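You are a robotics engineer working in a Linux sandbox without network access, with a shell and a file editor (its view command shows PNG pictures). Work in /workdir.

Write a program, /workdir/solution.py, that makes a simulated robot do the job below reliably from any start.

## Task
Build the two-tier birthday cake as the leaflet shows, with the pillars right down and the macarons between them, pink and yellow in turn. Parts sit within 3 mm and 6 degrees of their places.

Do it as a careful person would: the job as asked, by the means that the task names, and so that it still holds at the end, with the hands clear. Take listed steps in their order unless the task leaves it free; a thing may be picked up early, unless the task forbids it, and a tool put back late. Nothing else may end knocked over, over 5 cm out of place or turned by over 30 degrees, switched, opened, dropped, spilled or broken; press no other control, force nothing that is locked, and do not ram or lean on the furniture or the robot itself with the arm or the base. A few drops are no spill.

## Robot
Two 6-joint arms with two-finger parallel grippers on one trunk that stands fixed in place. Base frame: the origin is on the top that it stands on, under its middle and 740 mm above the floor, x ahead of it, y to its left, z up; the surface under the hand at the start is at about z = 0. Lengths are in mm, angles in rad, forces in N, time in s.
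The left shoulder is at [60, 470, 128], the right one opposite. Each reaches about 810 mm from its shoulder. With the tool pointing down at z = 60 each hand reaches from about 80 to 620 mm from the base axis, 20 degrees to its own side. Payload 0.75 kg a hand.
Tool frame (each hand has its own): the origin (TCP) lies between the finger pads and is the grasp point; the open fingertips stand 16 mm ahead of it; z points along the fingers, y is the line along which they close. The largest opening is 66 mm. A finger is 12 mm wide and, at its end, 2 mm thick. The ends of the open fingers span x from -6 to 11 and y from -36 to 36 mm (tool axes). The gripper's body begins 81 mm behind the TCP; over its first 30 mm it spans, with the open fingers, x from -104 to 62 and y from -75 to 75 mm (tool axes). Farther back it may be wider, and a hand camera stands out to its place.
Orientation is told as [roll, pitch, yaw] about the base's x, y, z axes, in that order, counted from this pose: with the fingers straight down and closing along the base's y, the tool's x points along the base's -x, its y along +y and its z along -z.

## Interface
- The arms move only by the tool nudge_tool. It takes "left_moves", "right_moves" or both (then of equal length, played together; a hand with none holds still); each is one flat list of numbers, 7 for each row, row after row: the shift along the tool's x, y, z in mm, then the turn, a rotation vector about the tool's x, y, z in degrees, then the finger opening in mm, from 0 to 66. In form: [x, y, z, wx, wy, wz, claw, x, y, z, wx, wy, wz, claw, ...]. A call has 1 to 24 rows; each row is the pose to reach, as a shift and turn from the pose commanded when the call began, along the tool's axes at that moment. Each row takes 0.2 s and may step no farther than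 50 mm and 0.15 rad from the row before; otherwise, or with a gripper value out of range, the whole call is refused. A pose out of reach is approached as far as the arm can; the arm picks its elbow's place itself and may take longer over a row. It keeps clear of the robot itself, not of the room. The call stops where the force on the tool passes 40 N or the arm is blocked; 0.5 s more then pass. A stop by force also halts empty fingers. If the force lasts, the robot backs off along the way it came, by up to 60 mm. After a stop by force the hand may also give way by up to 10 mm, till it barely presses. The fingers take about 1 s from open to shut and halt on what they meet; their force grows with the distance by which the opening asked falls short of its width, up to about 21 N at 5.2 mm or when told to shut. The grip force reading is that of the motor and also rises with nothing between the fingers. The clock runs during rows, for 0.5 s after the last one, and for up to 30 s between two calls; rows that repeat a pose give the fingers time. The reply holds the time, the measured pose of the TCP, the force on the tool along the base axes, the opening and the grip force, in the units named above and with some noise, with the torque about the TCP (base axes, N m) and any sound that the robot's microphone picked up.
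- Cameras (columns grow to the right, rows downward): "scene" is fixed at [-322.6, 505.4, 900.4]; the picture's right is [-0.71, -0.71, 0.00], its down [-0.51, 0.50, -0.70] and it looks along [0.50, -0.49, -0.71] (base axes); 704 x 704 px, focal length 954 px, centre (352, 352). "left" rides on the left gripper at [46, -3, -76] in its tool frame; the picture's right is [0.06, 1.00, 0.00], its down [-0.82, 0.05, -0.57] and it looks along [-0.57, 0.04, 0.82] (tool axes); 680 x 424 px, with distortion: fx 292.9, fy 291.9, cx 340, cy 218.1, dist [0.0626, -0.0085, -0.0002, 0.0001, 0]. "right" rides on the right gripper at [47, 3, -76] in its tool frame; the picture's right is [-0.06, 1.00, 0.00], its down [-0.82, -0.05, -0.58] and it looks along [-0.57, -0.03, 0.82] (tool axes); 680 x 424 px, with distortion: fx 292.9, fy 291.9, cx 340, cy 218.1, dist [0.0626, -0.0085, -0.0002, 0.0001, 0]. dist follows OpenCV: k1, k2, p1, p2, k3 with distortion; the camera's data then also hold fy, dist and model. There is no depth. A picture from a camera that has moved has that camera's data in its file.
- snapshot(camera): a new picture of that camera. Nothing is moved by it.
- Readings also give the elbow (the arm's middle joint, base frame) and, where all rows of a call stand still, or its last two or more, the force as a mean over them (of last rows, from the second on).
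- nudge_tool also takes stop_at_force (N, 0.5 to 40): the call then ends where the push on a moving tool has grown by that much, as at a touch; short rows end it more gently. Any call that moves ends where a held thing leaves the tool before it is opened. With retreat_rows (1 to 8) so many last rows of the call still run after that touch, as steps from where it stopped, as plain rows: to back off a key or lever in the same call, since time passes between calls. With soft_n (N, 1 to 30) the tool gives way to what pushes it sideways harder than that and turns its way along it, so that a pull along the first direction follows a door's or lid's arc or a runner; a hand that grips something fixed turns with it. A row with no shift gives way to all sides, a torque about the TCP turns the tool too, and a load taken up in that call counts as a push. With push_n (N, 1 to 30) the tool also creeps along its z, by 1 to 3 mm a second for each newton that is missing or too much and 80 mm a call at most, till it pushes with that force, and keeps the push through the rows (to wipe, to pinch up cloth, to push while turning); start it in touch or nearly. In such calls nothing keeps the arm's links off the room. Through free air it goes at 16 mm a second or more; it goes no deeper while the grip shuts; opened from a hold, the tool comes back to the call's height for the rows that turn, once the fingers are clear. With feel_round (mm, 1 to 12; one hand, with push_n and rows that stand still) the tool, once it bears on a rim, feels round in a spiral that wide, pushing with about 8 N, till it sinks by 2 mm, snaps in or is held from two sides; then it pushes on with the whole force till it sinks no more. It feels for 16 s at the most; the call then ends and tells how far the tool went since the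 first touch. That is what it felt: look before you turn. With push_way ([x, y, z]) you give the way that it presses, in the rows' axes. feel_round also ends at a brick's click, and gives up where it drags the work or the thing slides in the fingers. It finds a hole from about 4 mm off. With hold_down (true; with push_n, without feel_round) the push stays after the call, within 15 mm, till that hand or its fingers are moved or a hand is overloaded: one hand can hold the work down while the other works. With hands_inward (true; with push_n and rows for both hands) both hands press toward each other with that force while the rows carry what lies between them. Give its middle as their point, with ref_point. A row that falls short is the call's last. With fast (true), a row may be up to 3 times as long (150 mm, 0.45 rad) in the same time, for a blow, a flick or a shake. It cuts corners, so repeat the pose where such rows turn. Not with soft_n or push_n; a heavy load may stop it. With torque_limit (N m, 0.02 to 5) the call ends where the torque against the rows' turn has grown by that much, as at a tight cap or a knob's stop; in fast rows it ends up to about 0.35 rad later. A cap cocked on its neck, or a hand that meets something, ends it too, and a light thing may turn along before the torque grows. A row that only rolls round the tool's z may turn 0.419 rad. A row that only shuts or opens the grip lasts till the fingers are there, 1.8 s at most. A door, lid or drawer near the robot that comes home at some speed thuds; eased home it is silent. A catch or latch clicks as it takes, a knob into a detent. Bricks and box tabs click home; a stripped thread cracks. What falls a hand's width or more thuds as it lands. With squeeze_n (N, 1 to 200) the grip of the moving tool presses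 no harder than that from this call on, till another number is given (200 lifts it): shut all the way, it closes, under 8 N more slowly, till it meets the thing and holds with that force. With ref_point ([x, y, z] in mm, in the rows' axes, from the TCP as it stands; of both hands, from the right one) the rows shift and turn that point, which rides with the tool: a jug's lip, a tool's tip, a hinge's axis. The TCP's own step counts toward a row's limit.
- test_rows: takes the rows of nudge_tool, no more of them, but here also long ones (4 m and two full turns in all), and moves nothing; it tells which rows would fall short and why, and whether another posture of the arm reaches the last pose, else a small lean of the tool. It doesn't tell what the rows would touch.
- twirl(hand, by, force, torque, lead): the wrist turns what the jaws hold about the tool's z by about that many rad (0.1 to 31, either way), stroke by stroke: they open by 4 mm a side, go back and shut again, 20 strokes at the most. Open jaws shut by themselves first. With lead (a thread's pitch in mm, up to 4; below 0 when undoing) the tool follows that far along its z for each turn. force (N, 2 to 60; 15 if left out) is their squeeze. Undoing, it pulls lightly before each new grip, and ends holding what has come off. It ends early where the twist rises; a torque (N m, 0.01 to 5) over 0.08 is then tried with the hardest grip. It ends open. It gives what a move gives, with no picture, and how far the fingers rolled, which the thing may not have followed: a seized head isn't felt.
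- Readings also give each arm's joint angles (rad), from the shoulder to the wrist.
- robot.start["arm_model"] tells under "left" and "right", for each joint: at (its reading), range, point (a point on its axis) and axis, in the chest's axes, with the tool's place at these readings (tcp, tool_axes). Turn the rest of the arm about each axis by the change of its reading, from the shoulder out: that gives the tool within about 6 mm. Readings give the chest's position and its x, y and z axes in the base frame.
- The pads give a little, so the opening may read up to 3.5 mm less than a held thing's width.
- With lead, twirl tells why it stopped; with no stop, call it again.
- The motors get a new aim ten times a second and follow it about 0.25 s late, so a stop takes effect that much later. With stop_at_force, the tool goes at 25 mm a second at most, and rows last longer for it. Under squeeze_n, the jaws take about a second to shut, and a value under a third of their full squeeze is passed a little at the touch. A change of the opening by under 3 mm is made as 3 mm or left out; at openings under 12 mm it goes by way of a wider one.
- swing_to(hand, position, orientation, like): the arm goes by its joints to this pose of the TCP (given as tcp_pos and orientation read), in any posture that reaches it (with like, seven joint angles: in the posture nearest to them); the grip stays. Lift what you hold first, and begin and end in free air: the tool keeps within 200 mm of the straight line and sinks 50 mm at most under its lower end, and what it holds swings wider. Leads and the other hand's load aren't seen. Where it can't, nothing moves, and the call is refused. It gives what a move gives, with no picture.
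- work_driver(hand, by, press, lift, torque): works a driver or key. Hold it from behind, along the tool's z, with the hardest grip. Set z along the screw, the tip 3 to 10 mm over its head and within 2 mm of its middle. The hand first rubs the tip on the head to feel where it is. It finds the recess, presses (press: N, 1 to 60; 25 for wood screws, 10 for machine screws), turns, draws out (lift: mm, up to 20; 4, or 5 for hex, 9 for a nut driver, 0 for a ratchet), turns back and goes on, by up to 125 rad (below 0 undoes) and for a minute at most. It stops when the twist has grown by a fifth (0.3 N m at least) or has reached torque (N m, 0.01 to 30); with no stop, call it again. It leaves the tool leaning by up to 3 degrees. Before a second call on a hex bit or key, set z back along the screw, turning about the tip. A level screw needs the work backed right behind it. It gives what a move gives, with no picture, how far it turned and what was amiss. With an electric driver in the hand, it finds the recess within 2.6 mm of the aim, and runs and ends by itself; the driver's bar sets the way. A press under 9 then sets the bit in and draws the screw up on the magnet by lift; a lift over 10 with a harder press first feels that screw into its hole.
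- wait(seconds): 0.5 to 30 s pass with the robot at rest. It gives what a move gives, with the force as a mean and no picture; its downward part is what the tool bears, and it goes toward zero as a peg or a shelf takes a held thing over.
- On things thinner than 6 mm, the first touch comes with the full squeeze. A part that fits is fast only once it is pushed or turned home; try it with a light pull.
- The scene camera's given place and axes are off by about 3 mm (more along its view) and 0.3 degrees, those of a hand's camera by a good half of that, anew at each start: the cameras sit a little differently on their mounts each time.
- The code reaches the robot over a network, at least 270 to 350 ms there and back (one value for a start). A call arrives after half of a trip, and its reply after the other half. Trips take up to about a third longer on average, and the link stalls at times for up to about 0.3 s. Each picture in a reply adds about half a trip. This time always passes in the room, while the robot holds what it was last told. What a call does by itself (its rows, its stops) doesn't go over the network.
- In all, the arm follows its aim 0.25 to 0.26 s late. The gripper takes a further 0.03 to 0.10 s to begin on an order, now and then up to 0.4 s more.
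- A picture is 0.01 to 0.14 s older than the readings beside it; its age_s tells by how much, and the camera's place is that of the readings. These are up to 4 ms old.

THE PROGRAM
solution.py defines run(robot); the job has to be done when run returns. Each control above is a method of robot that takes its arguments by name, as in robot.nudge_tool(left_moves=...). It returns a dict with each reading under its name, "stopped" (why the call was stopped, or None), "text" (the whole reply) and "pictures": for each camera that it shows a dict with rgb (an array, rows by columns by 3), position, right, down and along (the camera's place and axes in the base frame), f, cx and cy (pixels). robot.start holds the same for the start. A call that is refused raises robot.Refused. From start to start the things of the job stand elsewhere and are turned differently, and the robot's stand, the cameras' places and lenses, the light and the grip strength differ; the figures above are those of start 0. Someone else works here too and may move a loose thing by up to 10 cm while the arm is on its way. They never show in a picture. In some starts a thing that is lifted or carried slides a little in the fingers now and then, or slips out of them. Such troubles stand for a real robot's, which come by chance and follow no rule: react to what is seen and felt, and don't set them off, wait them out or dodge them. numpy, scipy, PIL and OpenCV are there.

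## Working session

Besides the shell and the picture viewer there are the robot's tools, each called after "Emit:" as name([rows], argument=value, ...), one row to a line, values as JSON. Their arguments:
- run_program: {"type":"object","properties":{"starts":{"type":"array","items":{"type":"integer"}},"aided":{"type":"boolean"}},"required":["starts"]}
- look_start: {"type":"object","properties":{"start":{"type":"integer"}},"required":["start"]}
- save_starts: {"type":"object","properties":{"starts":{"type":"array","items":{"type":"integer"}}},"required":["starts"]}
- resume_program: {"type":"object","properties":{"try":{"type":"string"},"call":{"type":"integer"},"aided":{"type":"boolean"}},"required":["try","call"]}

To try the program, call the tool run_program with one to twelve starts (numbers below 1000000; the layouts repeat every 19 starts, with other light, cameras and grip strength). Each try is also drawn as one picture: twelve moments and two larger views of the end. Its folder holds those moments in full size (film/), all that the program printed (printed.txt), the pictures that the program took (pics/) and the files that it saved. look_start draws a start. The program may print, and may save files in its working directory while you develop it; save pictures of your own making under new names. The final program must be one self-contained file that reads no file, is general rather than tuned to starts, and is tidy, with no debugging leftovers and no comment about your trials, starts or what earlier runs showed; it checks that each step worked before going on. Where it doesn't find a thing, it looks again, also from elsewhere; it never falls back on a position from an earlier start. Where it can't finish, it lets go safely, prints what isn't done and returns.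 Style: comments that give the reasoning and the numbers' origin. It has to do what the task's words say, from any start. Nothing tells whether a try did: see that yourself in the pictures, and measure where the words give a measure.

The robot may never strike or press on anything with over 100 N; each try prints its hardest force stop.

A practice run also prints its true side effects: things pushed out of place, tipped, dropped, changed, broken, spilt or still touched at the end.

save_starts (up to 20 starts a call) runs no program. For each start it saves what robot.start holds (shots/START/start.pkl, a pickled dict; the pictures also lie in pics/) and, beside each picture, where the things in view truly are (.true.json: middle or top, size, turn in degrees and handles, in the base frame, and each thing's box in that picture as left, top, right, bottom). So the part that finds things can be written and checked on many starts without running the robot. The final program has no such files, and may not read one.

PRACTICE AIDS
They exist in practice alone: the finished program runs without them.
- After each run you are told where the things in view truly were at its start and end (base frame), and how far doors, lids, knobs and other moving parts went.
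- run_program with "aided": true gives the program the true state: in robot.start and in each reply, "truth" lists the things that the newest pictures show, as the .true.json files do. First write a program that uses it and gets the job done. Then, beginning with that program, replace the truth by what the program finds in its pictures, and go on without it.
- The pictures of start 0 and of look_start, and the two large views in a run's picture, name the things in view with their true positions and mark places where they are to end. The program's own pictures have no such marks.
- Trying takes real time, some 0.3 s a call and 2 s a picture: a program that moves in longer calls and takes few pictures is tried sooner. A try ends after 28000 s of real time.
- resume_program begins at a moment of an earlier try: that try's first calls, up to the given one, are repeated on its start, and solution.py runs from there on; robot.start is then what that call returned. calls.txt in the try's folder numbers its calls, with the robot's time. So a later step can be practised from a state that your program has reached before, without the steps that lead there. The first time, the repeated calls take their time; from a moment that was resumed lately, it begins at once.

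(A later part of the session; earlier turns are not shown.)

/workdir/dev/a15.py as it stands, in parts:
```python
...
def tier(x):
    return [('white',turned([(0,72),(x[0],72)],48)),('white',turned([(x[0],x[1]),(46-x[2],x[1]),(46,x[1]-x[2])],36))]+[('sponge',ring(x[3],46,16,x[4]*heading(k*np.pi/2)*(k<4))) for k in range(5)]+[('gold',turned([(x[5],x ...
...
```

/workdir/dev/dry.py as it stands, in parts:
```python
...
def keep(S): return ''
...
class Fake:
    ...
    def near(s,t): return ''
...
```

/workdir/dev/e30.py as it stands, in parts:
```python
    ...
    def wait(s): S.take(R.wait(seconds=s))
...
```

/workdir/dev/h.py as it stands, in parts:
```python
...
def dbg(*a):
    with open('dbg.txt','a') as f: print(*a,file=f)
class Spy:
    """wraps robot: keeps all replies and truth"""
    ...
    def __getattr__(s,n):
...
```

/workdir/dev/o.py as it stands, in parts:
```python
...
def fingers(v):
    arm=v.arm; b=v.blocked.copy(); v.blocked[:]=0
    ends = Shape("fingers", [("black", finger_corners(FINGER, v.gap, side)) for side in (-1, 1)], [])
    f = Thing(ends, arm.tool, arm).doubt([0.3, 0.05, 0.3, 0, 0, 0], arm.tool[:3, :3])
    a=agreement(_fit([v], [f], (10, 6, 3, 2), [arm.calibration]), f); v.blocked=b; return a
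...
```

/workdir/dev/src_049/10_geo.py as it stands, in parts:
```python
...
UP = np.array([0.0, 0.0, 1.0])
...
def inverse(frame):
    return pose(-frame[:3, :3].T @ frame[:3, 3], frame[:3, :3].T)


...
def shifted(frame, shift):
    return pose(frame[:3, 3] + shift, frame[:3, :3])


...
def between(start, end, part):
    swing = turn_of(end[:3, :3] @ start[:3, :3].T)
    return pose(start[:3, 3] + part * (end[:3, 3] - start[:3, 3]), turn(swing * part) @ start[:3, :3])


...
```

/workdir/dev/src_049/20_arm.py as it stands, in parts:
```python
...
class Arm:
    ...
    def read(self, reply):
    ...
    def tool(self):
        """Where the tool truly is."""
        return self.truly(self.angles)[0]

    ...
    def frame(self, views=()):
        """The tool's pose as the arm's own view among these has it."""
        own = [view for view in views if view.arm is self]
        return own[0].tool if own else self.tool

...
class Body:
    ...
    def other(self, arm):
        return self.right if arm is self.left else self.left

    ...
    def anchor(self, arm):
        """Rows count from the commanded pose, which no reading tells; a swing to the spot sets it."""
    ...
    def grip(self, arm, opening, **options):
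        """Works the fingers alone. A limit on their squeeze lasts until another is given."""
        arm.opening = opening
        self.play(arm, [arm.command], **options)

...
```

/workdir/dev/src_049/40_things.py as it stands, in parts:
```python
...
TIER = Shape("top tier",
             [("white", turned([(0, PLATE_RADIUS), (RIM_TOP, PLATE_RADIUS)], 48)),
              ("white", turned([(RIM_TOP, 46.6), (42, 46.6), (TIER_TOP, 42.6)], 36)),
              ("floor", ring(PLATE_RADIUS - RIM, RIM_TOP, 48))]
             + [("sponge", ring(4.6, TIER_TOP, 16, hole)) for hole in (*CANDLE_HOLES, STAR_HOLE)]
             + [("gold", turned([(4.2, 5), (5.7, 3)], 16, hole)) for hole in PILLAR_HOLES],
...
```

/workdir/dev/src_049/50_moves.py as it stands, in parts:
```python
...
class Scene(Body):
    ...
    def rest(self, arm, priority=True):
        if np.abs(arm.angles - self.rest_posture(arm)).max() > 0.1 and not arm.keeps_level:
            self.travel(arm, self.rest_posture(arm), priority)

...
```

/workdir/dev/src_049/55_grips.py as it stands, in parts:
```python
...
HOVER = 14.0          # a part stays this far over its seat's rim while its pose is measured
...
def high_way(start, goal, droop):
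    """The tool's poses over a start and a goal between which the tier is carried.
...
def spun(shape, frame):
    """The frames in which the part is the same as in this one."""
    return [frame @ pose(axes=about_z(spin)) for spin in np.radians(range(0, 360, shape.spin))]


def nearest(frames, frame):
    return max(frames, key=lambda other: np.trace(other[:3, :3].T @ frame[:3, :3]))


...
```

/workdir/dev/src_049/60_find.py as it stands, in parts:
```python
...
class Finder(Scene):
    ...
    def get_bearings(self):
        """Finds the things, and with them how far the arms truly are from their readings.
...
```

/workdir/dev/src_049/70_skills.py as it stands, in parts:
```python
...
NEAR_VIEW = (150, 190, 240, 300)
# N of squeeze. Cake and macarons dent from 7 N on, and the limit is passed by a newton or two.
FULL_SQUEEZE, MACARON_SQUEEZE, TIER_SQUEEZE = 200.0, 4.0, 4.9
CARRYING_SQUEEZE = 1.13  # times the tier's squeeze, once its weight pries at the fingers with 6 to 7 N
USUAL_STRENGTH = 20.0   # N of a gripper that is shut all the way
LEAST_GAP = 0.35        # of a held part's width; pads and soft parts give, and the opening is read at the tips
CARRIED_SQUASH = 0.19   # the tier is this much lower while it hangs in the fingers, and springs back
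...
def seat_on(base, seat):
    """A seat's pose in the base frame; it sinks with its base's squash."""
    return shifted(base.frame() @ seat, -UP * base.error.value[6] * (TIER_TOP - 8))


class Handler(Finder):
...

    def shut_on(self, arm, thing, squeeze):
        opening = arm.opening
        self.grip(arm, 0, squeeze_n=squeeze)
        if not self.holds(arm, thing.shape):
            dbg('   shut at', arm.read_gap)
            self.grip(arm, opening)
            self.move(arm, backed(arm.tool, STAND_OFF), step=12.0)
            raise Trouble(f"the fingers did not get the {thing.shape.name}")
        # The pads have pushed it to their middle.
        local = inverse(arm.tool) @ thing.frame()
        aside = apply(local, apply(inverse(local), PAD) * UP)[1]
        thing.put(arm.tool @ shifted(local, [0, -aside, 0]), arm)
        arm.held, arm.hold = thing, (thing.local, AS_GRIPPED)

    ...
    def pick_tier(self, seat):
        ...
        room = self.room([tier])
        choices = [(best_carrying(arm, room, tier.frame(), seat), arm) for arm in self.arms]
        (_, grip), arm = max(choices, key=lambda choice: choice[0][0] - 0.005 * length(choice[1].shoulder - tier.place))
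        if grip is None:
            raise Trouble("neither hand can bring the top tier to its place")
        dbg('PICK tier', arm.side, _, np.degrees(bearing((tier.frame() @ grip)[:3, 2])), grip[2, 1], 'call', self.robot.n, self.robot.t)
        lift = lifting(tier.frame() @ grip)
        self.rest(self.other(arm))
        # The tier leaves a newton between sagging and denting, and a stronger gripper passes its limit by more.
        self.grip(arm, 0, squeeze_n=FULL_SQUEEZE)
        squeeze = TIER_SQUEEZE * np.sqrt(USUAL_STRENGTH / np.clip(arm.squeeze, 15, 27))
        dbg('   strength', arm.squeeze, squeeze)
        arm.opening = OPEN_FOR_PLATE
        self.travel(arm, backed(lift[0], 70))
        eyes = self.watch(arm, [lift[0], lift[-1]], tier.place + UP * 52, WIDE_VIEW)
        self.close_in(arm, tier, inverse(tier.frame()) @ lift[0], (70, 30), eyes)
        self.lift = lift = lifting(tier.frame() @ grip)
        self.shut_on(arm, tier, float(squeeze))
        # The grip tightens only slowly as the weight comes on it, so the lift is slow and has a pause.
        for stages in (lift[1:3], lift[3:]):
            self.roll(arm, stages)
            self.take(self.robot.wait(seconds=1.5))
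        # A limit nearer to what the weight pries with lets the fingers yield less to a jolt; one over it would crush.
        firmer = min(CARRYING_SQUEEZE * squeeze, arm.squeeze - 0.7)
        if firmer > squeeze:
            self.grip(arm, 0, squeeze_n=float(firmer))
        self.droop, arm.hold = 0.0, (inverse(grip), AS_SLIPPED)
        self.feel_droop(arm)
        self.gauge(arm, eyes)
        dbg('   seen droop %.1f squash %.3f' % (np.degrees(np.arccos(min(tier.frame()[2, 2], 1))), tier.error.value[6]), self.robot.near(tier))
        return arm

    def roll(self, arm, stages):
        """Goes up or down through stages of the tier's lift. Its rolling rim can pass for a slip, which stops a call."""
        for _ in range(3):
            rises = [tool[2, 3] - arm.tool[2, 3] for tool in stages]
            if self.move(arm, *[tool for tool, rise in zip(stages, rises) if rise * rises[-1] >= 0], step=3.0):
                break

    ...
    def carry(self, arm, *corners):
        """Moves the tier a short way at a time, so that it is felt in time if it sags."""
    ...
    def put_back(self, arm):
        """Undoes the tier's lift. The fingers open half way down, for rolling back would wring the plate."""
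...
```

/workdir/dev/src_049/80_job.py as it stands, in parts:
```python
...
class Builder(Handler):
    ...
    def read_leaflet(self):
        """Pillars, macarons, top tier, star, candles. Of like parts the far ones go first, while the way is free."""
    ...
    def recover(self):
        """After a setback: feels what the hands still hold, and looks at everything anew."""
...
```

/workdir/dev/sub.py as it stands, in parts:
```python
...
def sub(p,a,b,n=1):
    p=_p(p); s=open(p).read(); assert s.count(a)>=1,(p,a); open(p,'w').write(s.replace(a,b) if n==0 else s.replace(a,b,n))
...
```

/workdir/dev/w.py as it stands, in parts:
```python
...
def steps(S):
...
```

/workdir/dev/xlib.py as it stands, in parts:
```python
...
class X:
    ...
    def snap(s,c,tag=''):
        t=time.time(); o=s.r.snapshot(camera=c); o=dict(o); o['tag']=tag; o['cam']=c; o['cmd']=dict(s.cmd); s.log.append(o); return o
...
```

Emit:
resume_program(try="049_start95", call=316, aided=true)

```text
start 95: the program ran to its end; ended at 724 s after 43 calls; force stops 0; side effects: none; picture: runs/056_start95/film.png
truly, at the start (base frame, mm): large blue cake middle [265.0, -46.0, 35.0], turned -90.0 degrees; white cake pillar middle [96.0, 230.0, 59.0], turned -125.0 degrees; white cake pillar middle [70.0, 193.0, 59.0], turned -125.0 degrees; white cake pillar middle [44.0, 156.0, 59.0], turned -125.0 degrees; pink macaron middle [67.0, -107.0, 11.0], turned -16.0 degrees; yellow macaron middle [204.0, -205.0, 11.0], turned -86.0 degrees; pink macaron middle [261.0, -478.0, 11.0], turned -76.0 degrees; yellow macaron middle [214.0, -386.0, 11.0], turned 76.0 degrees; small white cake middle [299.0, -274.0, 69.0], turned -106.0 degrees; red candle middle [327.0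, 275.0, 45.0], turned -64.0 degrees; red candle middle [345.0, 239.0, 45.0], turned -64.0 degrees; red candle middle [380.0, 167.0, 45.0], turned -64.0 degrees; red candle middle [398.0, 131.0, 45.0], turned -64.0 degrees; gold star topper middle [211.0, 407.0, 6.0], turned 178.0 degrees; steel riser ring middle [299.0, -274.0, 25.0], turned -106.0 degrees; cake leaflet middle [552.0, -142.0, 133.0], turned -93.0 degrees
truly, at the end (base frame, mm): large blue cake middle [265.0, -46.0, 35.0], turned -90.0 degrees; white cake pillar middle [304.0, -86.0, 67.0], turned -45.0 degrees; white cake pillar middle [225.0, -86.0, 67.0], turned -62.0 degrees; white cake pillar middle [304.0, -6.0, 67.0], turned -45.0 degrees; white cake pillar middle [225.0, -7.0, 67.0], turned -30.0 degrees; pink macaron middle [265.0, -118.0, 81.0], turned -106.0 degrees; yellow macaron middle [336.0, -47.0, 81.0], turned 94.0 degrees; pink macaron middle [266.0, 26.0, 81.0], turned -77.0 degrees; yellow macaron middle [194.0, -46.0, 81.0], turned -179.0 degrees; small white cake middle [297.0, -270.0, 69.0], turned -104.0 degrees; red candle middle [327.0, 275.0, 45.0], turned -64.0 degrees; red candle middle [345.0, 239.0, 45.0], turned -64.0 degrees; red candle middle [380.0, 167.0, 45.0], turned -64.0 degrees; red candle middle [398.0, 131.0, 45.0], turned -64.0 degrees; gold star topper middle [211.0, 407.0, 6.0], turned 178.0 degrees; steel riser ring middle [295.0, -272.0, 25.0], turned -106.0 degrees
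```

Emit:
resume_program(try="049_start95", call=316, aided=true)

```text
start 95: the program ran to its end; ended at 730 s after 46 calls; force stops 0; side effects: none; picture: runs/057_start95/film.png
truly, at the start (base frame, mm): large blue cake middle [265.0, -46.0, 35.0], turned -90.0 degrees; white cake pillar middle [96.0, 230.0, 59.0], turned -125.0 degrees; white cake pillar middle [70.0, 193.0, 59.0], turned -125.0 degrees; white cake pillar middle [44.0, 156.0, 59.0], turned -125.0 degrees; pink macaron middle [67.0, -107.0, 11.0], turned -16.0 degrees; yellow macaron middle [204.0, -205.0, 11.0], turned -86.0 degrees; pink macaron middle [261.0, -478.0, 11.0], turned -76.0 degrees; yellow macaron middle [214.0, -386.0, 11.0], turned 76.0 degrees; small white cake middle [299.0, -274.0, 69.0], turned -106.0 degrees; red candle middle [327.0, 275.0, 45.0], turned -64.0 degrees; red candle middle [345.0, 239.0, 45.0], turned -64.0 degrees; red candle middle [380.0, 167.0, 45.0], turned -64.0 degrees; red candle middle [398.0, 131.0, 45.0], turned -64.0 degrees; gold star topper middle [211.0, 407.0, 6.0], turned 178.0 degrees; steel riser ring middle [299.0, -274.0, 25.0], turned -106.0 degrees; cake leaflet middle [552.0, -142.0, 133.0], turned -93.0 degrees
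truly, at the end (base frame, mm): large blue cake middle [265.0, -46.0, 35.0], turned -90.0 degrees; white cake pillar middle [304.0, -86.0, 67.0], turned -45.0 degrees; white cake pillar middle [225.0, -86.0, 67.0], turned -62.0 degrees; white cake pillar middle [304.0, -6.0, 67.0], turned -45.0 degrees; white cake pillar middle [225.0, -7.0, 67.0], turned -30.0 degrees; pink macaron middle [265.0, -118.0, 81.0], turned -106.0 degrees; yellow macaron middle [336.0, -47.0, 81.0], turned 94.0 degrees; pink macaron middle [266.0, 26.0, 81.0], turned -77.0 degrees; yellow macaron middle [194.0, -46.0, 81.0], turned -179.0 degrees; small white cake middle [297.0, -271.0, 69.0], turned -103.0 degrees; red candle middle [327.0, 275.0, 45.0], turned -64.0 degrees; red candle middle [345.0, 239.0, 45.0], turned -64.0 degrees; red candle middle [380.0, 167.0, 45.0], turned -64.0 degrees; red candle middle [398.0, 131.0, 45.0], turned -64.0 degrees; gold star topper middle [211.0, 407.0, 6.0], turned 178.0 degrees; steel riser ring middle [296.0, -273.0, 25.0], turned -107.0 degrees
```

Emit:
resume_program(try="049_start95", call=316, aided=true)

```text
start 95: the program ran to its end; ended at 710 s after 36 calls; force stops 0; side effects: tc upper broken; picture: runs/058_start95/film.png
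truly, at the start (base frame, mm): large blue cake middle [265.0, -46.0, 35.0], turned -90.0 degrees; white cake pillar middle [96.0, 230.0, 59.0], turned -125.0 degrees; white cake pillar middle [70.0, 193.0, 59.0], turned -125.0 degrees; white cake pillar middle [44.0, 156.0, 59.0], turned -125.0 degrees; pink macaron middle [67.0, -107.0, 11.0], turned -16.0 degrees; yellow macaron middle [204.0, -205.0, 11.0], turned -86.0 degrees; pink macaron middle [261.0, -478.0, 11.0], turned -76.0 degrees; yellow macaron middle [214.0, -386.0, 11.0], turned 76.0 degrees; small white cake middle [299.0, -274.0, 69.0], turned -106.0 degrees; red candle middle [327.0, 275.0, 45.0], turned -64.0 degrees; red candle middle [345.0, 239.0, 45.0], turned -64.0 degrees; red candle middle [380.0, 167.0, 45.0], turned -64.0 degrees; red candle middle [398.0, 131.0, 45.0], turned -64.0 degrees; gold star topper middle [211.0, 407.0, 6.0], turned 178.0 degrees; steel riser ring middle [299.0, -274.0, 25.0], turned -106.0 degrees; cake leaflet middle [552.0, -142.0, 133.0], turned -93.0 degrees
truly, at the end (base frame, mm): large blue cake middle [265.0, -46.0, 35.0], turned -90.0 degrees; white cake pillar middle [304.0, -86.0, 67.0], turned -45.0 degrees; white cake pillar middle [225.0, -86.0, 67.0], turned -62.0 degrees; white cake pillar middle [304.0, -6.0, 67.0], turned -45.0 degrees; white cake pillar middle [225.0, -7.0, 67.0], turned -30.0 degrees; pink macaron middle [265.0, -118.0, 81.0], turned -106.0 degrees; yellow macaron middle [336.0, -47.0, 81.0], turned 94.0 degrees; pink macaron middle [266.0, 26.0, 81.0], turned -77.0 degrees; yellow macaron middle [194.0, -46.0, 81.0], turned -179.0 degrees; small white cake middle [298.0, -272.0, 69.0], turned -105.0 degrees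; red candle middle [327.0, 275.0, 45.0], turned -64.0 degrees; red candle middle [345.0, 239.0, 45.0], turned -64.0 degrees; red candle middle [380.0, 167.0, 45.0], turned -64.0 degrees; red candle middle [398.0, 131.0, 45.0], turned -64.0 degrees; gold star topper middle [211.0, 407.0, 6.0], turned 178.0 degrees; steel riser ring middle [299.0, -273.0, 25.0], turned -106.0 degrees
```

```bash
cd /workdir && for r in 056 057 058; do grep -v '~~' runs/${r}_start95/dbg.txt | sed 's/tier \[/[/' | cut -c1-130; done
```

```text
      fit001 top tier 0.80
around [ 0.3  -1.05  1.31] TRUE [299.0, -274.0, 69.0] tilt 0 yaw -106.0 est-true [-0.5 -0.6  4. ]
MODE a 5.094777400118357
R 318 645.4 z -1.3 pitch -19.8 gap 14.4 gf 1.1 [299.0, -274.0, 69.0] 0 [144.0, 144.0, 54.0] 
R 319 646.5 z -1.3 pitch -19.8 gap 14.4 gf 1.2 [299.0, -274.0, 69.0] 0 [144.0, 144.0, 54.0] 
R 320 648.0 z -1.2 pitch -19.8 gap 11.3 gf 2.0 [298.0, -274.0, 70.0] 1 [144.0, 144.0, 54.0] 
R 321 649.1 z -1.1 pitch -19.8 gap 11.0 gf 1.5 [298.0, -274.0, 69.0] 1 [144.0, 144.0, 54.0] 
R 322 650.2 z -1.1 pitch -19.8 gap 11.0 gf 1.7 [298.0, -274.0, 69.0] 1 [144.0, 144.0, 54.0] 
R 323 651.8 z -1.7 pitch -20.0 gap 10.6 gf 0.9 [298.0, -273.0, 70.0] 1 [144.0, 144.0, 54.0] stopped in row 1 (right hand): the hel
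   STOPPED stopped in row 1 (right hand): the held thing left the tool; the commanded pose is now the measured one 323
R 324 652.9 z -1.6 pitch -19.9 gap 10.8 gf 1.8 [299.0, -273.0, 70.0] 1 [144.0, 144.0, 54.0] 
R 325 654.0 z -1.5 pitch -19.9 gap 10.8 gf 2.1 [299.0, -273.0, 70.0] 1 [144.0, 144.0, 54.0] 
R 326 655.1 z -1.4 pitch -19.9 gap 11.0 gf 2.6 [298.0, -273.0, 70.0] 1 [144.0, 144.0, 54.0] 
R 327 656.7 z -1.4 pitch -19.9 gap 10.3 gf 3.3 [298.0, -273.0, 71.0] 2 [144.0, 144.0, 54.0] 
R 328 657.9 z -1.6 pitch -20.0 gap 10.1 gf 5.2 [298.0, -273.0, 71.0] 2 [144.0, 144.0, 54.0] 
R 329 659.8 z 1.6 pitch -18.8 gap 9.6 gf 3.7 [298.0, -274.0, 72.0] 1 [144.0, 144.0, 54.0] 
R 330 661.7 z 5.5 pitch -17.2 gap 9.4 gf 4.8 [296.0, -273.0, 73.0] 2 [144.0, 144.0, 54.0] 
R 331 663.8 z 8.9 pitch -15.1 gap 9.6 gf 5.0 [295.0, -272.0, 74.0] 4 [144.0, 144.0, 54.0] 
R 332 665.9 z 11.9 pitch -13.1 gap 9.6 gf 5.2 [295.0, -271.0, 75.0] 6 [144.0, 144.0, 54.0] 
R 333 668.0 z 14.7 pitch -11.0 gap 10.1 gf 6.5 [297.0, -272.0, 75.0] 9 [144.0, 144.0, 54.0] 
R 334 670.1 z 16.7 pitch -9.2 gap 10.8 gf 6.6 [295.0, -271.0, 75.0] 10 [144.0, 144.0, 54.0] 
R 335 672.2 z 22.6 pitch -7.0 gap 10.8 gf 6.2 [296.0, -272.0, 83.0] 8 [144.0, 144.0, 54.0] 
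R 336 674.3 z 25.8 pitch -5.1 gap 10.8 gf 7.3 [297.0, -272.0, 88.0] 6 [144.0, 144.0, 54.0] 
R 337 676.6 z 33.3 pitch -2.8 gap 10.8 gf 6.3 [296.0, -272.0, 98.0] 4 [144.0, 144.0, 54.0] 
R 338 679.0 z 40.2 pitch 0.1 gap 10.8 gf 6.5 [296.0, -272.0, 109.0] 1 [144.0, 144.0, 54.0] 
R 339 681.4 z 40.3 pitch 0.1 gap 10.8 gf 6.5 [296.0, -271.0, 109.0] 1 [144.0, 144.0, 54.0] 
R 340 683.8 z 40.3 pitch 0.1 gap 10.8 gf 6.3 [296.0, -271.0, 109.0] 1 [144.0, 144.0, 54.0] 
carry
R 341 686.1 z 65.0 pitch 9.6 gap 10.8 gf 6.8 [293.0, -272.0, 144.0] 8 [144.0, 144.0, 54.0] 
R 342 688.8 z 65.7 pitch 9.9 gap 10.8 gf 6.2 [294.0, -213.0, 145.0] 9 [144.0, 144.0, 54.0] 
R 343 691.3 z 62.6 pitch 9.5 gap 10.8 gf 6.5 [293.0, -272.0, 142.0] 8 [144.0, 144.0, 54.0] 
R 344 693.7 z 40.4 pitch -0.3 gap 10.8 gf 6.6 [295.0, -272.0, 108.0] 2 [144.0, 144.0, 54.0] 
down
R 345 695.8 z 33.2 pitch -2.6 gap 10.8 gf 6.7 [297.0, -272.0, 99.0] 4 [144.0, 144.0, 54.0] 
R 346 697.9 z 25.6 pitch -5.2 gap 10.8 gf 7.0 [296.0, -271.0, 88.0] 7 [144.0, 144.0, 54.0] 
R 347 700.0 z 21.7 pitch -7.0 gap 10.8 gf 6.8 [296.0, -271.0, 82.0] 8 [144.0, 144.0, 54.0] 
R 348 702.1 z 17.8 pitch -8.9 gap 10.8 gf 6.9 [296.0, -272.0, 76.0] 10 [144.0, 144.0, 54.0] 
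R 349 704.3 z 16.5 pitch -10.9 gap 10.3 gf 5.1 [296.0, -272.0, 75.0] 10 [144.0, 144.0, 54.0] 
R 350 706.4 z 12.1 pitch -13.0 gap 9.6 gf 3.8 [295.0, -272.0, 74.0] 7 [144.0, 144.0, 54.0] 
R 351 708.3 z 12.1 pitch -13.2 gap 10.1 gf 4.3 [296.0, -271.0, 74.0] 7 [144.0, 144.0, 54.0] 
R 352 710.2 z 12.0 pitch -13.3 gap 9.8 gf 4.2 [296.0, -271.0, 74.0] 7 [144.0, 144.0, 54.0] 
R 353 711.6 z 12.2 pitch -13.4 gap 21.4 gf 0.3 [297.0, -271.0, 72.0] 4 [144.0, 144.0, 54.0] 
R 354 714.6 z 1.2 pitch -19.7 gap 21.1 gf 0.0 [296.0, -271.0, 69.0] 0 [144.0, 144.0, 54.0] 
R 355 715.7 z 0.9 pitch -19.8 gap 26.9 gf 0.0 [297.0, -270.0, 69.0] 0 [144.0, 144.0, 54.0] 
R 356 718.8 z 25.8 pitch -19.1 gap 27.1 gf 0.1 [297.0, -270.0, 69.0] 0 [144.0, 144.0, 54.0] 
R 357 722.7 z 26.0 pitch -19.1 gap 27.1 gf 0.1 [297.0, -270.0, 69.0] 0 [144.0, 144.0, 54.0] 
      fit001 top tier 0.80
around [ 0.3  -1.05  1.31] TRUE [299.0, -274.0, 69.0] tilt 0 yaw -106.0 est-true [-0.5 -0.6  4. ]
MODE b 5.094777400118357
R 318 645.3 z -1.3 pitch -19.8 gap 14.4 gf 1.1 [299.0, -274.0, 69.0] 0 [144.0, 144.0, 54.0] 
R 319 646.5 z -1.3 pitch -19.8 gap 14.4 gf 1.2 [299.0, -274.0, 69.0] 0 [144.0, 144.0, 54.0] 
R 320 648.0 z -1.2 pitch -19.8 gap 11.3 gf 2.0 [298.0, -274.0, 70.0] 1 [144.0, 144.0, 54.0] 
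R 321 649.1 z -1.1 pitch -19.8 gap 11.0 gf 1.5 [298.0, -274.0, 69.0] 1 [144.0, 144.0, 54.0] 
R 322 650.8 z 1.9 pitch -19.4 gap 11.3 gf 2.4 [299.0, -274.0, 70.0] 1 [144.0, 144.0, 54.0] 
  limit 2.7
R 323 651.9 z 2.1 pitch -19.3 gap 11.0 gf 2.2 [299.0, -274.0, 70.0] 1 [144.0, 144.0, 54.0] 
  limit 3.1
R 324 653.5 z 2.3 pitch -19.3 gap 11.0 gf 2.6 [297.0, -273.0, 71.0] 1 [144.0, 144.0, 54.0] 
  limit 3.6
R 325 654.6 z 2.3 pitch -19.2 gap 10.8 gf 1.5 [297.0, -273.0, 71.0] 2 [144.0, 144.0, 54.0] 
R 326 656.9 z 3.2 pitch -18.1 gap 10.6 gf 2.5 [296.0, -273.0, 71.0] 2 [144.0, 144.0, 54.0] 
R 327 659.0 z 5.8 pitch -17.1 gap 10.3 gf 2.0 [296.0, -273.0, 72.0] 3 [144.0, 144.0, 54.0] 
R 328 660.9 z 8.2 pitch -15.8 gap 10.1 gf 1.5 [296.0, -272.0, 73.0] 5 [144.0, 144.0, 54.0] 
R 329 662.8 z 9.8 pitch -14.3 gap 10.3 gf 2.5 [295.0, -272.0, 73.0] 5 [144.0, 144.0, 54.0] 
R 330 664.7 z 11.9 pitch -13.1 gap 10.6 gf 3.3 [295.0, -272.0, 74.0] 7 [144.0, 144.0, 54.0] 
  limit 4.3
R 331 665.8 z 12.0 pitch -13.1 gap 10.3 gf 2.5 [295.0, -272.0, 74.0] 7 [144.0, 144.0, 54.0] 
R 332 667.7 z 13.5 pitch -11.5 gap 10.8 gf 3.1 [296.0, -272.0, 75.0] 8 [144.0, 144.0, 54.0] 
R 333 669.6 z 15.6 pitch -10.9 gap 10.8 gf 3.5 [296.0, -272.0, 75.0] 9 [144.0, 144.0, 54.0] 
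  limit 4.9
R 334 670.8 z 15.6 pitch -10.7 gap 10.8 gf 3.1 [296.0, -272.0, 75.0] 9 [144.0, 144.0, 54.0] 
R 335 672.8 z 17.3 pitch -9.2 gap 11.3 gf 5.8 [297.0, -272.0, 75.0] 10 [144.0, 144.0, 54.0] 
R 336 674.7 z 21.2 pitch -7.7 gap 12.0 gf 6.4 [297.0, -272.0, 78.0] 12 [144.0, 144.0, 54.0] 
R 337 676.6 z 23.3 pitch -6.6 gap 12.0 gf 6.2 [298.0, -271.0, 81.0] 11 [144.0, 144.0, 54.0] 
R 338 678.5 z 25.8 pitch -5.0 gap 12.0 gf 6.4 [296.0, -271.0, 85.0] 9 [144.0, 144.0, 54.0] 
R 339 680.3 z 29.9 pitch -3.3 gap 12.0 gf 6.3 [297.0, -272.0, 91.0] 8 [144.0, 144.0, 54.0] 
R 340 682.3 z 35.1 pitch -1.9 gap 12.0 gf 6.7 [297.0, -272.0, 98.0] 6 [144.0, 144.0, 54.0] 
R 341 684.4 z 41.2 pitch 0.1 gap 12.0 gf 7.0 [296.0, -272.0, 106.0] 4 [144.0, 144.0, 54.0] 
R 342 686.8 z 41.2 pitch 0.2 gap 12.0 gf 6.7 [296.0, -271.0, 106.0] 4 [144.0, 144.0, 54.0] 
R 343 689.2 z 41.0 pitch 0.2 gap 12.0 gf 7.2 [296.0, -271.0, 106.0] 4 [144.0, 144.0, 54.0] 
carry
R 344 691.4 z 66.2 pitch 9.6 gap 12.0 gf 6.7 [295.0, -271.0, 142.0] 5 [144.0, 144.0, 54.0] 
R 345 694.2 z 66.2 pitch 10.0 gap 12.0 gf 6.8 [294.0, -213.0, 143.0] 6 [144.0, 144.0, 54.0] 
R 346 696.6 z 64.1 pitch 9.3 gap 12.0 gf 6.4 [295.0, -271.0, 140.0] 5 [144.0, 144.0, 54.0] 
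R 347 699.0 z 38.6 pitch -0.1 gap 12.0 gf 6.6 [296.0, -271.0, 104.0] 5 [144.0, 144.0, 54.0] 
down
R 348 701.2 z 33.1 pitch -2.9 gap 12.0 gf 6.6 [297.0, -271.0, 95.0] 7 [144.0, 144.0, 54.0] 
R 349 703.3 z 26.2 pitch -5.1 gap 12.0 gf 6.6 [297.0, -270.0, 85.0] 10 [144.0, 144.0, 54.0] 
R 350 705.4 z 20.9 pitch -7.0 gap 12.0 gf 6.5 [297.0, -272.0, 78.0] 12 [144.0, 144.0, 54.0] 
R 351 707.5 z 19.0 pitch -8.7 gap 11.5 gf 5.4 [297.0, -271.0, 76.0] 11 [144.0, 144.0, 54.0] 
R 352 709.6 z 15.3 pitch -11.1 gap 10.6 gf 3.0 [296.0, -271.0, 75.0] 9 [144.0, 144.0, 54.0] 
R 353 712.3 z 11.7 pitch -13.0 gap 10.1 gf 3.9 [296.0, -272.0, 74.0] 7 [144.0, 144.0, 54.0] 
R 354 714.2 z 11.6 pitch -13.1 gap 10.1 gf 4.0 [296.0, -272.0, 74.0] 7 [144.0, 144.0, 54.0] 
R 355 716.1 z 11.6 pitch -13.1 gap 9.8 gf 4.1 [296.0, -272.0, 74.0] 6 [144.0, 144.0, 54.0] 
R 356 717.4 z 11.7 pitch -13.2 gap 21.1 gf 0.3 [297.0, -272.0, 72.0] 4 [144.0, 144.0, 54.0] 
R 357 720.4 z 0.7 pitch -19.7 gap 20.9 gf 0.0 [296.0, -271.0, 69.0] 0 [144.0, 144.0, 54.0] 
R 358 721.8 z 0.6 pitch -19.7 gap 26.9 gf 0.1 [297.0, -271.0, 69.0] 0 [144.0, 144.0, 54.0] 
R 359 724.9 z 26.5 pitch -19.1 gap 26.9 gf 0.0 [297.0, -271.0, 69.0] 0 [144.0, 144.0, 54.0] 
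R 360 728.7 z 26.6 pitch -19.3 gap 26.9 gf 0.1 [297.0, -271.0, 69.0] 0 [144.0, 144.0, 54.0] 
      fit001 top tier 0.80
around [-0.71  0.27  1.25] TRUE [299.0, -274.0, 69.0] tilt 0 yaw -106.0 est-true [-0.5 -0.6  4. ]
MODE c11.5 5.094777400118357
R 319 641.9 z -0.6 pitch -20.1 gap 12.0 gf 2.9 [299.0, -274.0, 69.0] 0 [144.0, 144.0, 54.0] 
R 320 643.8 z 1.5 pitch -18.9 gap 11.8 gf 1.4 [298.0, -273.0, 70.0] 1 [144.0, 144.0, 54.0] 
R 321 645.9 z 6.1 pitch -17.0 gap 11.5 gf 1.3 [298.0, -272.0, 72.0] 3 [144.0, 144.0, 54.0] 
R 322 648.0 z 9.3 pitch -14.9 gap 11.5 gf 1.5 [298.0, -273.0, 72.0] 5 [144.0, 144.0, 54.0] 
R 323 650.1 z 11.5 pitch -13.1 gap 11.8 gf 1.4 [299.0, -273.0, 73.0] 6 [144.0, 144.0, 54.0] 
R 324 652.3 z 15.4 pitch -11.0 gap 12.0 gf 2.6 [300.0, -273.0, 75.0] 9 [144.0, 144.0, 54.0] 
R 325 654.4 z 16.9 pitch -9.3 gap 12.0 gf 2.9 [300.0, -272.0, 75.0] 9 [144.0, 144.0, 54.0] 
R 326 656.5 z 21.5 pitch -6.9 gap 13.0 gf 4.9 [300.0, -273.0, 77.0] 12 [144.0, 144.0, 54.0] 
R 327 658.5 z 26.4 pitch -5.1 gap 13.2 gf 6.8 [301.0, -272.0, 81.0] 13 [144.0, 144.0, 54.0] 
R 328 660.9 z 32.8 pitch -2.8 gap 13.2 gf 7.2 [301.0, -272.0, 90.0] 11 [144.0, 144.0, 54.0] 
R 329 663.2 z 40.2 pitch -0.0 gap 13.2 gf 7.4 [300.0, -271.0, 101.0] 8 [144.0, 144.0, 54.0] 
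R 330 665.7 z 40.3 pitch -0.0 gap 13.2 gf 6.9 [300.0, -271.0, 101.0] 8 [144.0, 144.0, 54.0] 
R 331 668.0 z 40.3 pitch -0.0 gap 13.2 gf 7.1 [300.0, -271.0, 101.0] 8 [144.0, 144.0, 54.0] 
carry
R 332 670.3 z 64.5 pitch 9.6 gap 13.2 gf 6.6 [298.0, -271.0, 137.0] 1 [144.0, 144.0, 54.0] 
R 333 673.0 z 65.9 pitch 9.7 gap 13.2 gf 7.1 [298.0, -213.0, 139.0] 1 [144.0, 144.0, 54.0] 
R 334 675.5 z 63.5 pitch 9.3 gap 13.2 gf 7.2 [300.0, -273.0, 135.0] 1 [144.0, 144.0, 54.0] 
R 335 677.7 z 39.2 pitch -0.1 gap 13.2 gf 7.2 [301.0, -273.0, 99.0] 9 [144.0, 144.0, 54.0] 
down
R 336 679.9 z 32.0 pitch -2.8 gap 13.2 gf 7.0 [301.0, -272.0, 89.0] 11 [144.0, 144.0, 54.0] 
R 337 682.0 z 25.5 pitch -5.2 gap 13.2 gf 7.2 [301.0, -273.0, 80.0] 14 [144.0, 144.0, 54.0] 
R 338 684.1 z 23.2 pitch -6.6 gap 13.0 gf 6.4 [301.0, -272.0, 77.0] 14 [144.0, 144.0, 54.0] 
R 339 686.2 z 18.5 pitch -9.2 gap 11.8 gf 3.7 [300.0, -271.0, 75.0] 11 [144.0, 144.0, 54.0] 
R 340 688.0 z 15.3 pitch -10.9 gap 12.7 gf 0.0 [300.0, -273.0, 74.0] 8 [144.0, 144.0, 54.0] stopped in row 6 (right hand): the hel
   STOPPED stopped in row 6 (right hand): the held thing left the tool; the commanded pose is now the measured one 340
R 341 689.0 z 14.3 pitch -11.3 gap 12.2 gf 1.8 [299.0, -272.0, 74.0] 8 [144.0, 144.0, 54.0] stopped (right hand): the held thing l
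R 342 690.5 z 12.0 pitch -11.9 gap 12.0 gf 0.7 [299.0, -273.0, 73.0] 5 [144.0, 144.0, 54.0] stopped in row 1 (right hand): the hel
   STOPPED stopped in row 1 (right hand): the held thing left the tool; the commanded pose is now the measured one 342
R 343 691.5 z 12.0 pitch -11.9 gap 12.0 gf 0.1 [299.0, -273.0, 73.0] 6 [144.0, 144.0, 54.0] 
R 344 693.4 z 12.1 pitch -11.9 gap 12.0 gf 0.1 [299.0, -273.0, 73.0] 6 [144.0, 144.0, 54.0] 
R 345 695.2 z 12.2 pitch -11.9 gap 12.0 gf 0.9 [299.0, -272.0, 73.0] 6 [144.0, 144.0, 54.0] 
R 346 696.5 z 12.3 pitch -11.9 gap 21.1 gf 0.8 [298.0, -272.0, 72.0] 4 [144.0, 144.0, 54.0] 
R 347 699.9 z 1.0 pitch -19.9 gap 20.9 gf 0.1 [297.0, -272.0, 69.0] 1 [144.0, 144.0, 54.0] 
R 348 701.3 z 0.7 pitch -20.0 gap 26.9 gf 0.2 [298.0, -272.0, 69.0] 1 [144.0, 144.0, 54.0] 
R 349 704.4 z 25.9 pitch -19.7 gap 26.9 gf 0.1 [298.0, -272.0, 69.0] 1 [144.0, 144.0, 54.0] 
R 350 708.2 z 26.4 pitch -19.7 gap 26.9 gf 0.0 [298.0, -272.0, 69.0] 1 [144.0, 144.0, 54.0] 
```

```bash
cd /workdir && grep -n "TIER = \|TIER_TOP\|RIM_TOP\b" src/40_things.py | head && cat dev/sub.py && cat dev/tlog.py && python3 - <<'EOF'
exec(open('/workdir/dev/sub.py').read())
sub('70_','''# N of squeeze. Cake and macarons dent from 7 N on, and the limit is passed by a newton or two.
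FULL_SQUEEZE, MACARON_SQUEEZE, TIER_SQUEEZE = 200.0, 4.0, 4.9
CARRYING_SQUEEZE = 1.13  # times the tier's squeeze, once its weight pries at the fingers with 6 to 7 N
USUAL_STRENGTH = 20.0   # N of a gripper that is shut all the way
''','''# N of squeeze. Cake and macarons dent from 7 N on. The fingers yield only to 2 N more than their limit,
# so they hold out against the tier's weight, which pries at them with 6 to 7 N.
FULL_SQUEEZE, MACARON_SQUEEZE, TIER_SQUEEZE = 200.0, 4.0, 5.5
# Fingers that close in one go overshoot by a multiple of their limit. So they meet the tier with the least.
FIRST_SQUEEZES = (1.0, 1.0, 1.5, 2.0, 2.5)
''')
sub('70_','''    def shut_on(self, arm, thing, squeeze):
        opening = arm.opening
        self.grip(arm, 0, squeeze_n=squeeze)
''','''    def shut_on(self, arm, thing, *squeezes):
        opening = arm.opening
        for squeeze in squeezes:
            self.grip(arm, 0, squeeze_n=squeeze)
''')
sub('70_','''        # The tier leaves a newton between sagging and denting, and a stronger gripper passes its limit by more.
        self.grip(arm, 0, squeeze_n=FULL_SQUEEZE)
        squeeze = TIER_SQUEEZE * np.sqrt(USUAL_STRENGTH / np.clip(arm.squeeze, 15, 27))
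        dbg('   strength', arm.squeeze, squeeze)
''','')
sub('70_','''        self.shut_on(arm, tier, float(squeeze))
        # The grip tightens only slowly as the weight comes on it, so the lift is slow and has a pause.
        for stages in (lift[1:3], lift[3:]):
            self.roll(arm, stages)
            self.take(self.robot.wait(seconds=1.5))
        # A limit nearer to what the weight pries with lets the fingers yield less to a jolt; one over it would crush.
        firmer = min(CARRYING_SQUEEZE * squeeze, arm.squeeze - 0.7)
        if firmer > squeeze:
            self.grip(arm, 0, squeeze_n=float(firmer))
''','''        self.shut_on(arm, tier, *FIRST_SQUEEZES)
        # The limit only follows the weight as that comes on the fingers. Far ahead of it, it would make them snap.
        squeeze = FIRST_SQUEEZES[-1]
        for below, above in zip(lift, lift[1:]):
            for part in (1 / 3, 2 / 3, 1):
                self.roll(arm, [between(below, above, part)])
                while squeeze < min(1.3 * arm.squeeze - 0.3, TIER_SQUEEZE):
                    squeeze += 0.5
                    self.grip(arm, 0, squeeze_n=squeeze)
''')
EOF
cat > dev/e31.py <<'EOF'
def run(robot):
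    R=Spy(robot); S=Builder(R)
    def state(tag):
        T=R.truth
        dbg('STATE',tag,'tier',[(t['centre'],t['tilt'],t['yaw']) for t in T.get('small white cake',[])],'riser',[(t['centre'],t['tilt']) for t in T.get('steel riser ring',[])],'known',S.tier in S.things,'squash %.3f'%S.tier.error.value[6],R.near(S.tier))
    take=S.take; trace=[]; lim=[0]
    nudge=R.__getattr__('nudge_tool')
    def nn(**k):
        if 'squeeze_n' in k: lim[0]=k['squeeze_n']
        return nudge(**k)
    R.nudge_tool=nn
    def logged(reply):
        out=take(reply)
        for a in S.arms:
            if a.opening==0: trace.append('%s%s:%.1f/%.1f%s'%('' if trace and trace[-1][1]==lim[0] else '|L%.1f '%lim[0],'%.0f'%a.tool[2,3],a.read_gap,a.squeeze,'!'*bool(reply['stopped']))); trace[-1]=(trace[-1],lim[0])
        return out
    S.take=logged
    def flush(tag): dbg('TRACE',tag,' '.join(t for t,_ in trace)); trace.clear()
    try:
        for arm in S.arms: S.anchor(arm)
        for arm in S.arms: S.rest(arm)
        for arm in S.arms: S.grip(arm,0); dbg('strength',arm.side,arm.squeeze); S.grip(arm,66)
        trace.clear()
        S.get_bearings(); S.steps=S.read_leaflet(); S.step=step=S.steps[8]; state('start')
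        for trial in range(3):
            dbg('TRIAL',trial)
            try:
                seat=seat_on(step.base,step.seat); arm=S.pick_tier(seat); flush('pick'); S.rest(S.other(arm),priority=False)
                goal=shifted(nearest(spun(TIER,seat),S.tier.frame()),UP*(8+HOVER))@inverse(S.tier.local)
                way=high_way(arm.tool,goal,S.droop)
                S.carry(arm,*way); S.carry(arm,goal); state('over'); flush('carry'); S.put_back(arm); flush('back')
            except Trouble as t:
                flush('trouble'); dbg('!!! SETBACK',trial,t)
            S.recover()
            for arm in S.arms:
                if arm.held: S.put_back(arm); S.recover()
            state('after'); dbg(keep(S))
    except Exception: dbg(traceback.format_exc()); print(traceback.format_exc()[-500:])
    dbg('END call',R.n,'t',R.t,keep(S))
EOF
./build.sh dev/e31.py
```

```text
10:PLATE_RADIUS, RIM, RIM_TOP, TIER_TOP = 72.0, 3.5, 15.5, 46.0      # the tier's frame is on the plate's underside
11:STAR_HOLE = np.array([0.0, 0, TIER_TOP])
56:TIER = Shape("top tier",
57:             [("white", turned([(0, PLATE_RADIUS), (RIM_TOP, PLATE_RADIUS)], 48)),
58:              ("white", turned([(RIM_TOP, 46.6), (42, 46.6), (TIER_TOP, 42.6)], 36)),
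59:              ("floor", ring(PLATE_RADIUS - RIM, RIM_TOP, 48))]
60:             + [("sponge", ring(4.6, TIER_TOP, 16, hole)) for hole in (*CANDLE_HOLES, STAR_HOLE)]
62:             [drum(46.6, 0, TIER_TOP), drum(PLATE_RADIUS, -8, RIM_TOP)],
63:             spin=90, spike=8.0, width=RIM_TOP, long=TIER_TOP)
import glob
def _p(p): return '/workdir/'+p if '/' in p else glob.glob('/workdir/src/'+p+'*')[0]
def sub(p,a,b,n=1):
    p=_p(p); s=open(p).read(); assert s.count(a)>=1,(p,a); open(p,'w').write(s.replace(a,b) if n==0 else s.replace(a,b,n))
def cut(p,a,b,new):
    """replace from the start of a up to (not including) b; b=None means to the end"""
    p=_p(p); s=open(p).read(); i=s.index(a); j=len(s) if b is None else s.index(b,i); open(p,'w').write(s[:i]+new+s[j:])
import sys,glob,re
for d in sorted(glob.glob('/workdir/runs/%s_*'%sys.argv[1])):
    print('##',d[-7:]); out=''
    for l in open(d+'/dbg.txt'):
        l=l.strip(); w=l.split()
        if l.startswith('TRIAL'): print(out); out=' '+w[1]+': '
        elif l.startswith('strength'): out+='F%s '%w[1]
        elif l.startswith('grip sq') and w[2]!='200.00': out+='[%s]%s/%s '%(w[2],w[4],w[6])
        elif l.startswith('pause'): out+='P%s/%s '%(w[2],w[4])
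        elif l.startswith('held droop'):
            t='%s/%.0f '%(w[4],float(w[6]))
            if not out.endswith(t): out+=t
        elif l.startswith('seen droop'): out+='(sq%s) '%w[4]
        elif 'SETBACK' in l: out+='!!'+l[12:60]+' '
        elif 'STOPPED' in l: out+='STOP '
        elif l.startswith('STATE') and 'start' not in l:
            m=re.search(r"tier \[\(\[(.*?)\], (\d+)",l); out+='<%s %s t%s sq%s> '%(w[1],m and m.group(1).replace('.0',''),m and m.group(2),re.search('squash (\S+)',l).group(1))
    print(out)
2332 solution.py
```

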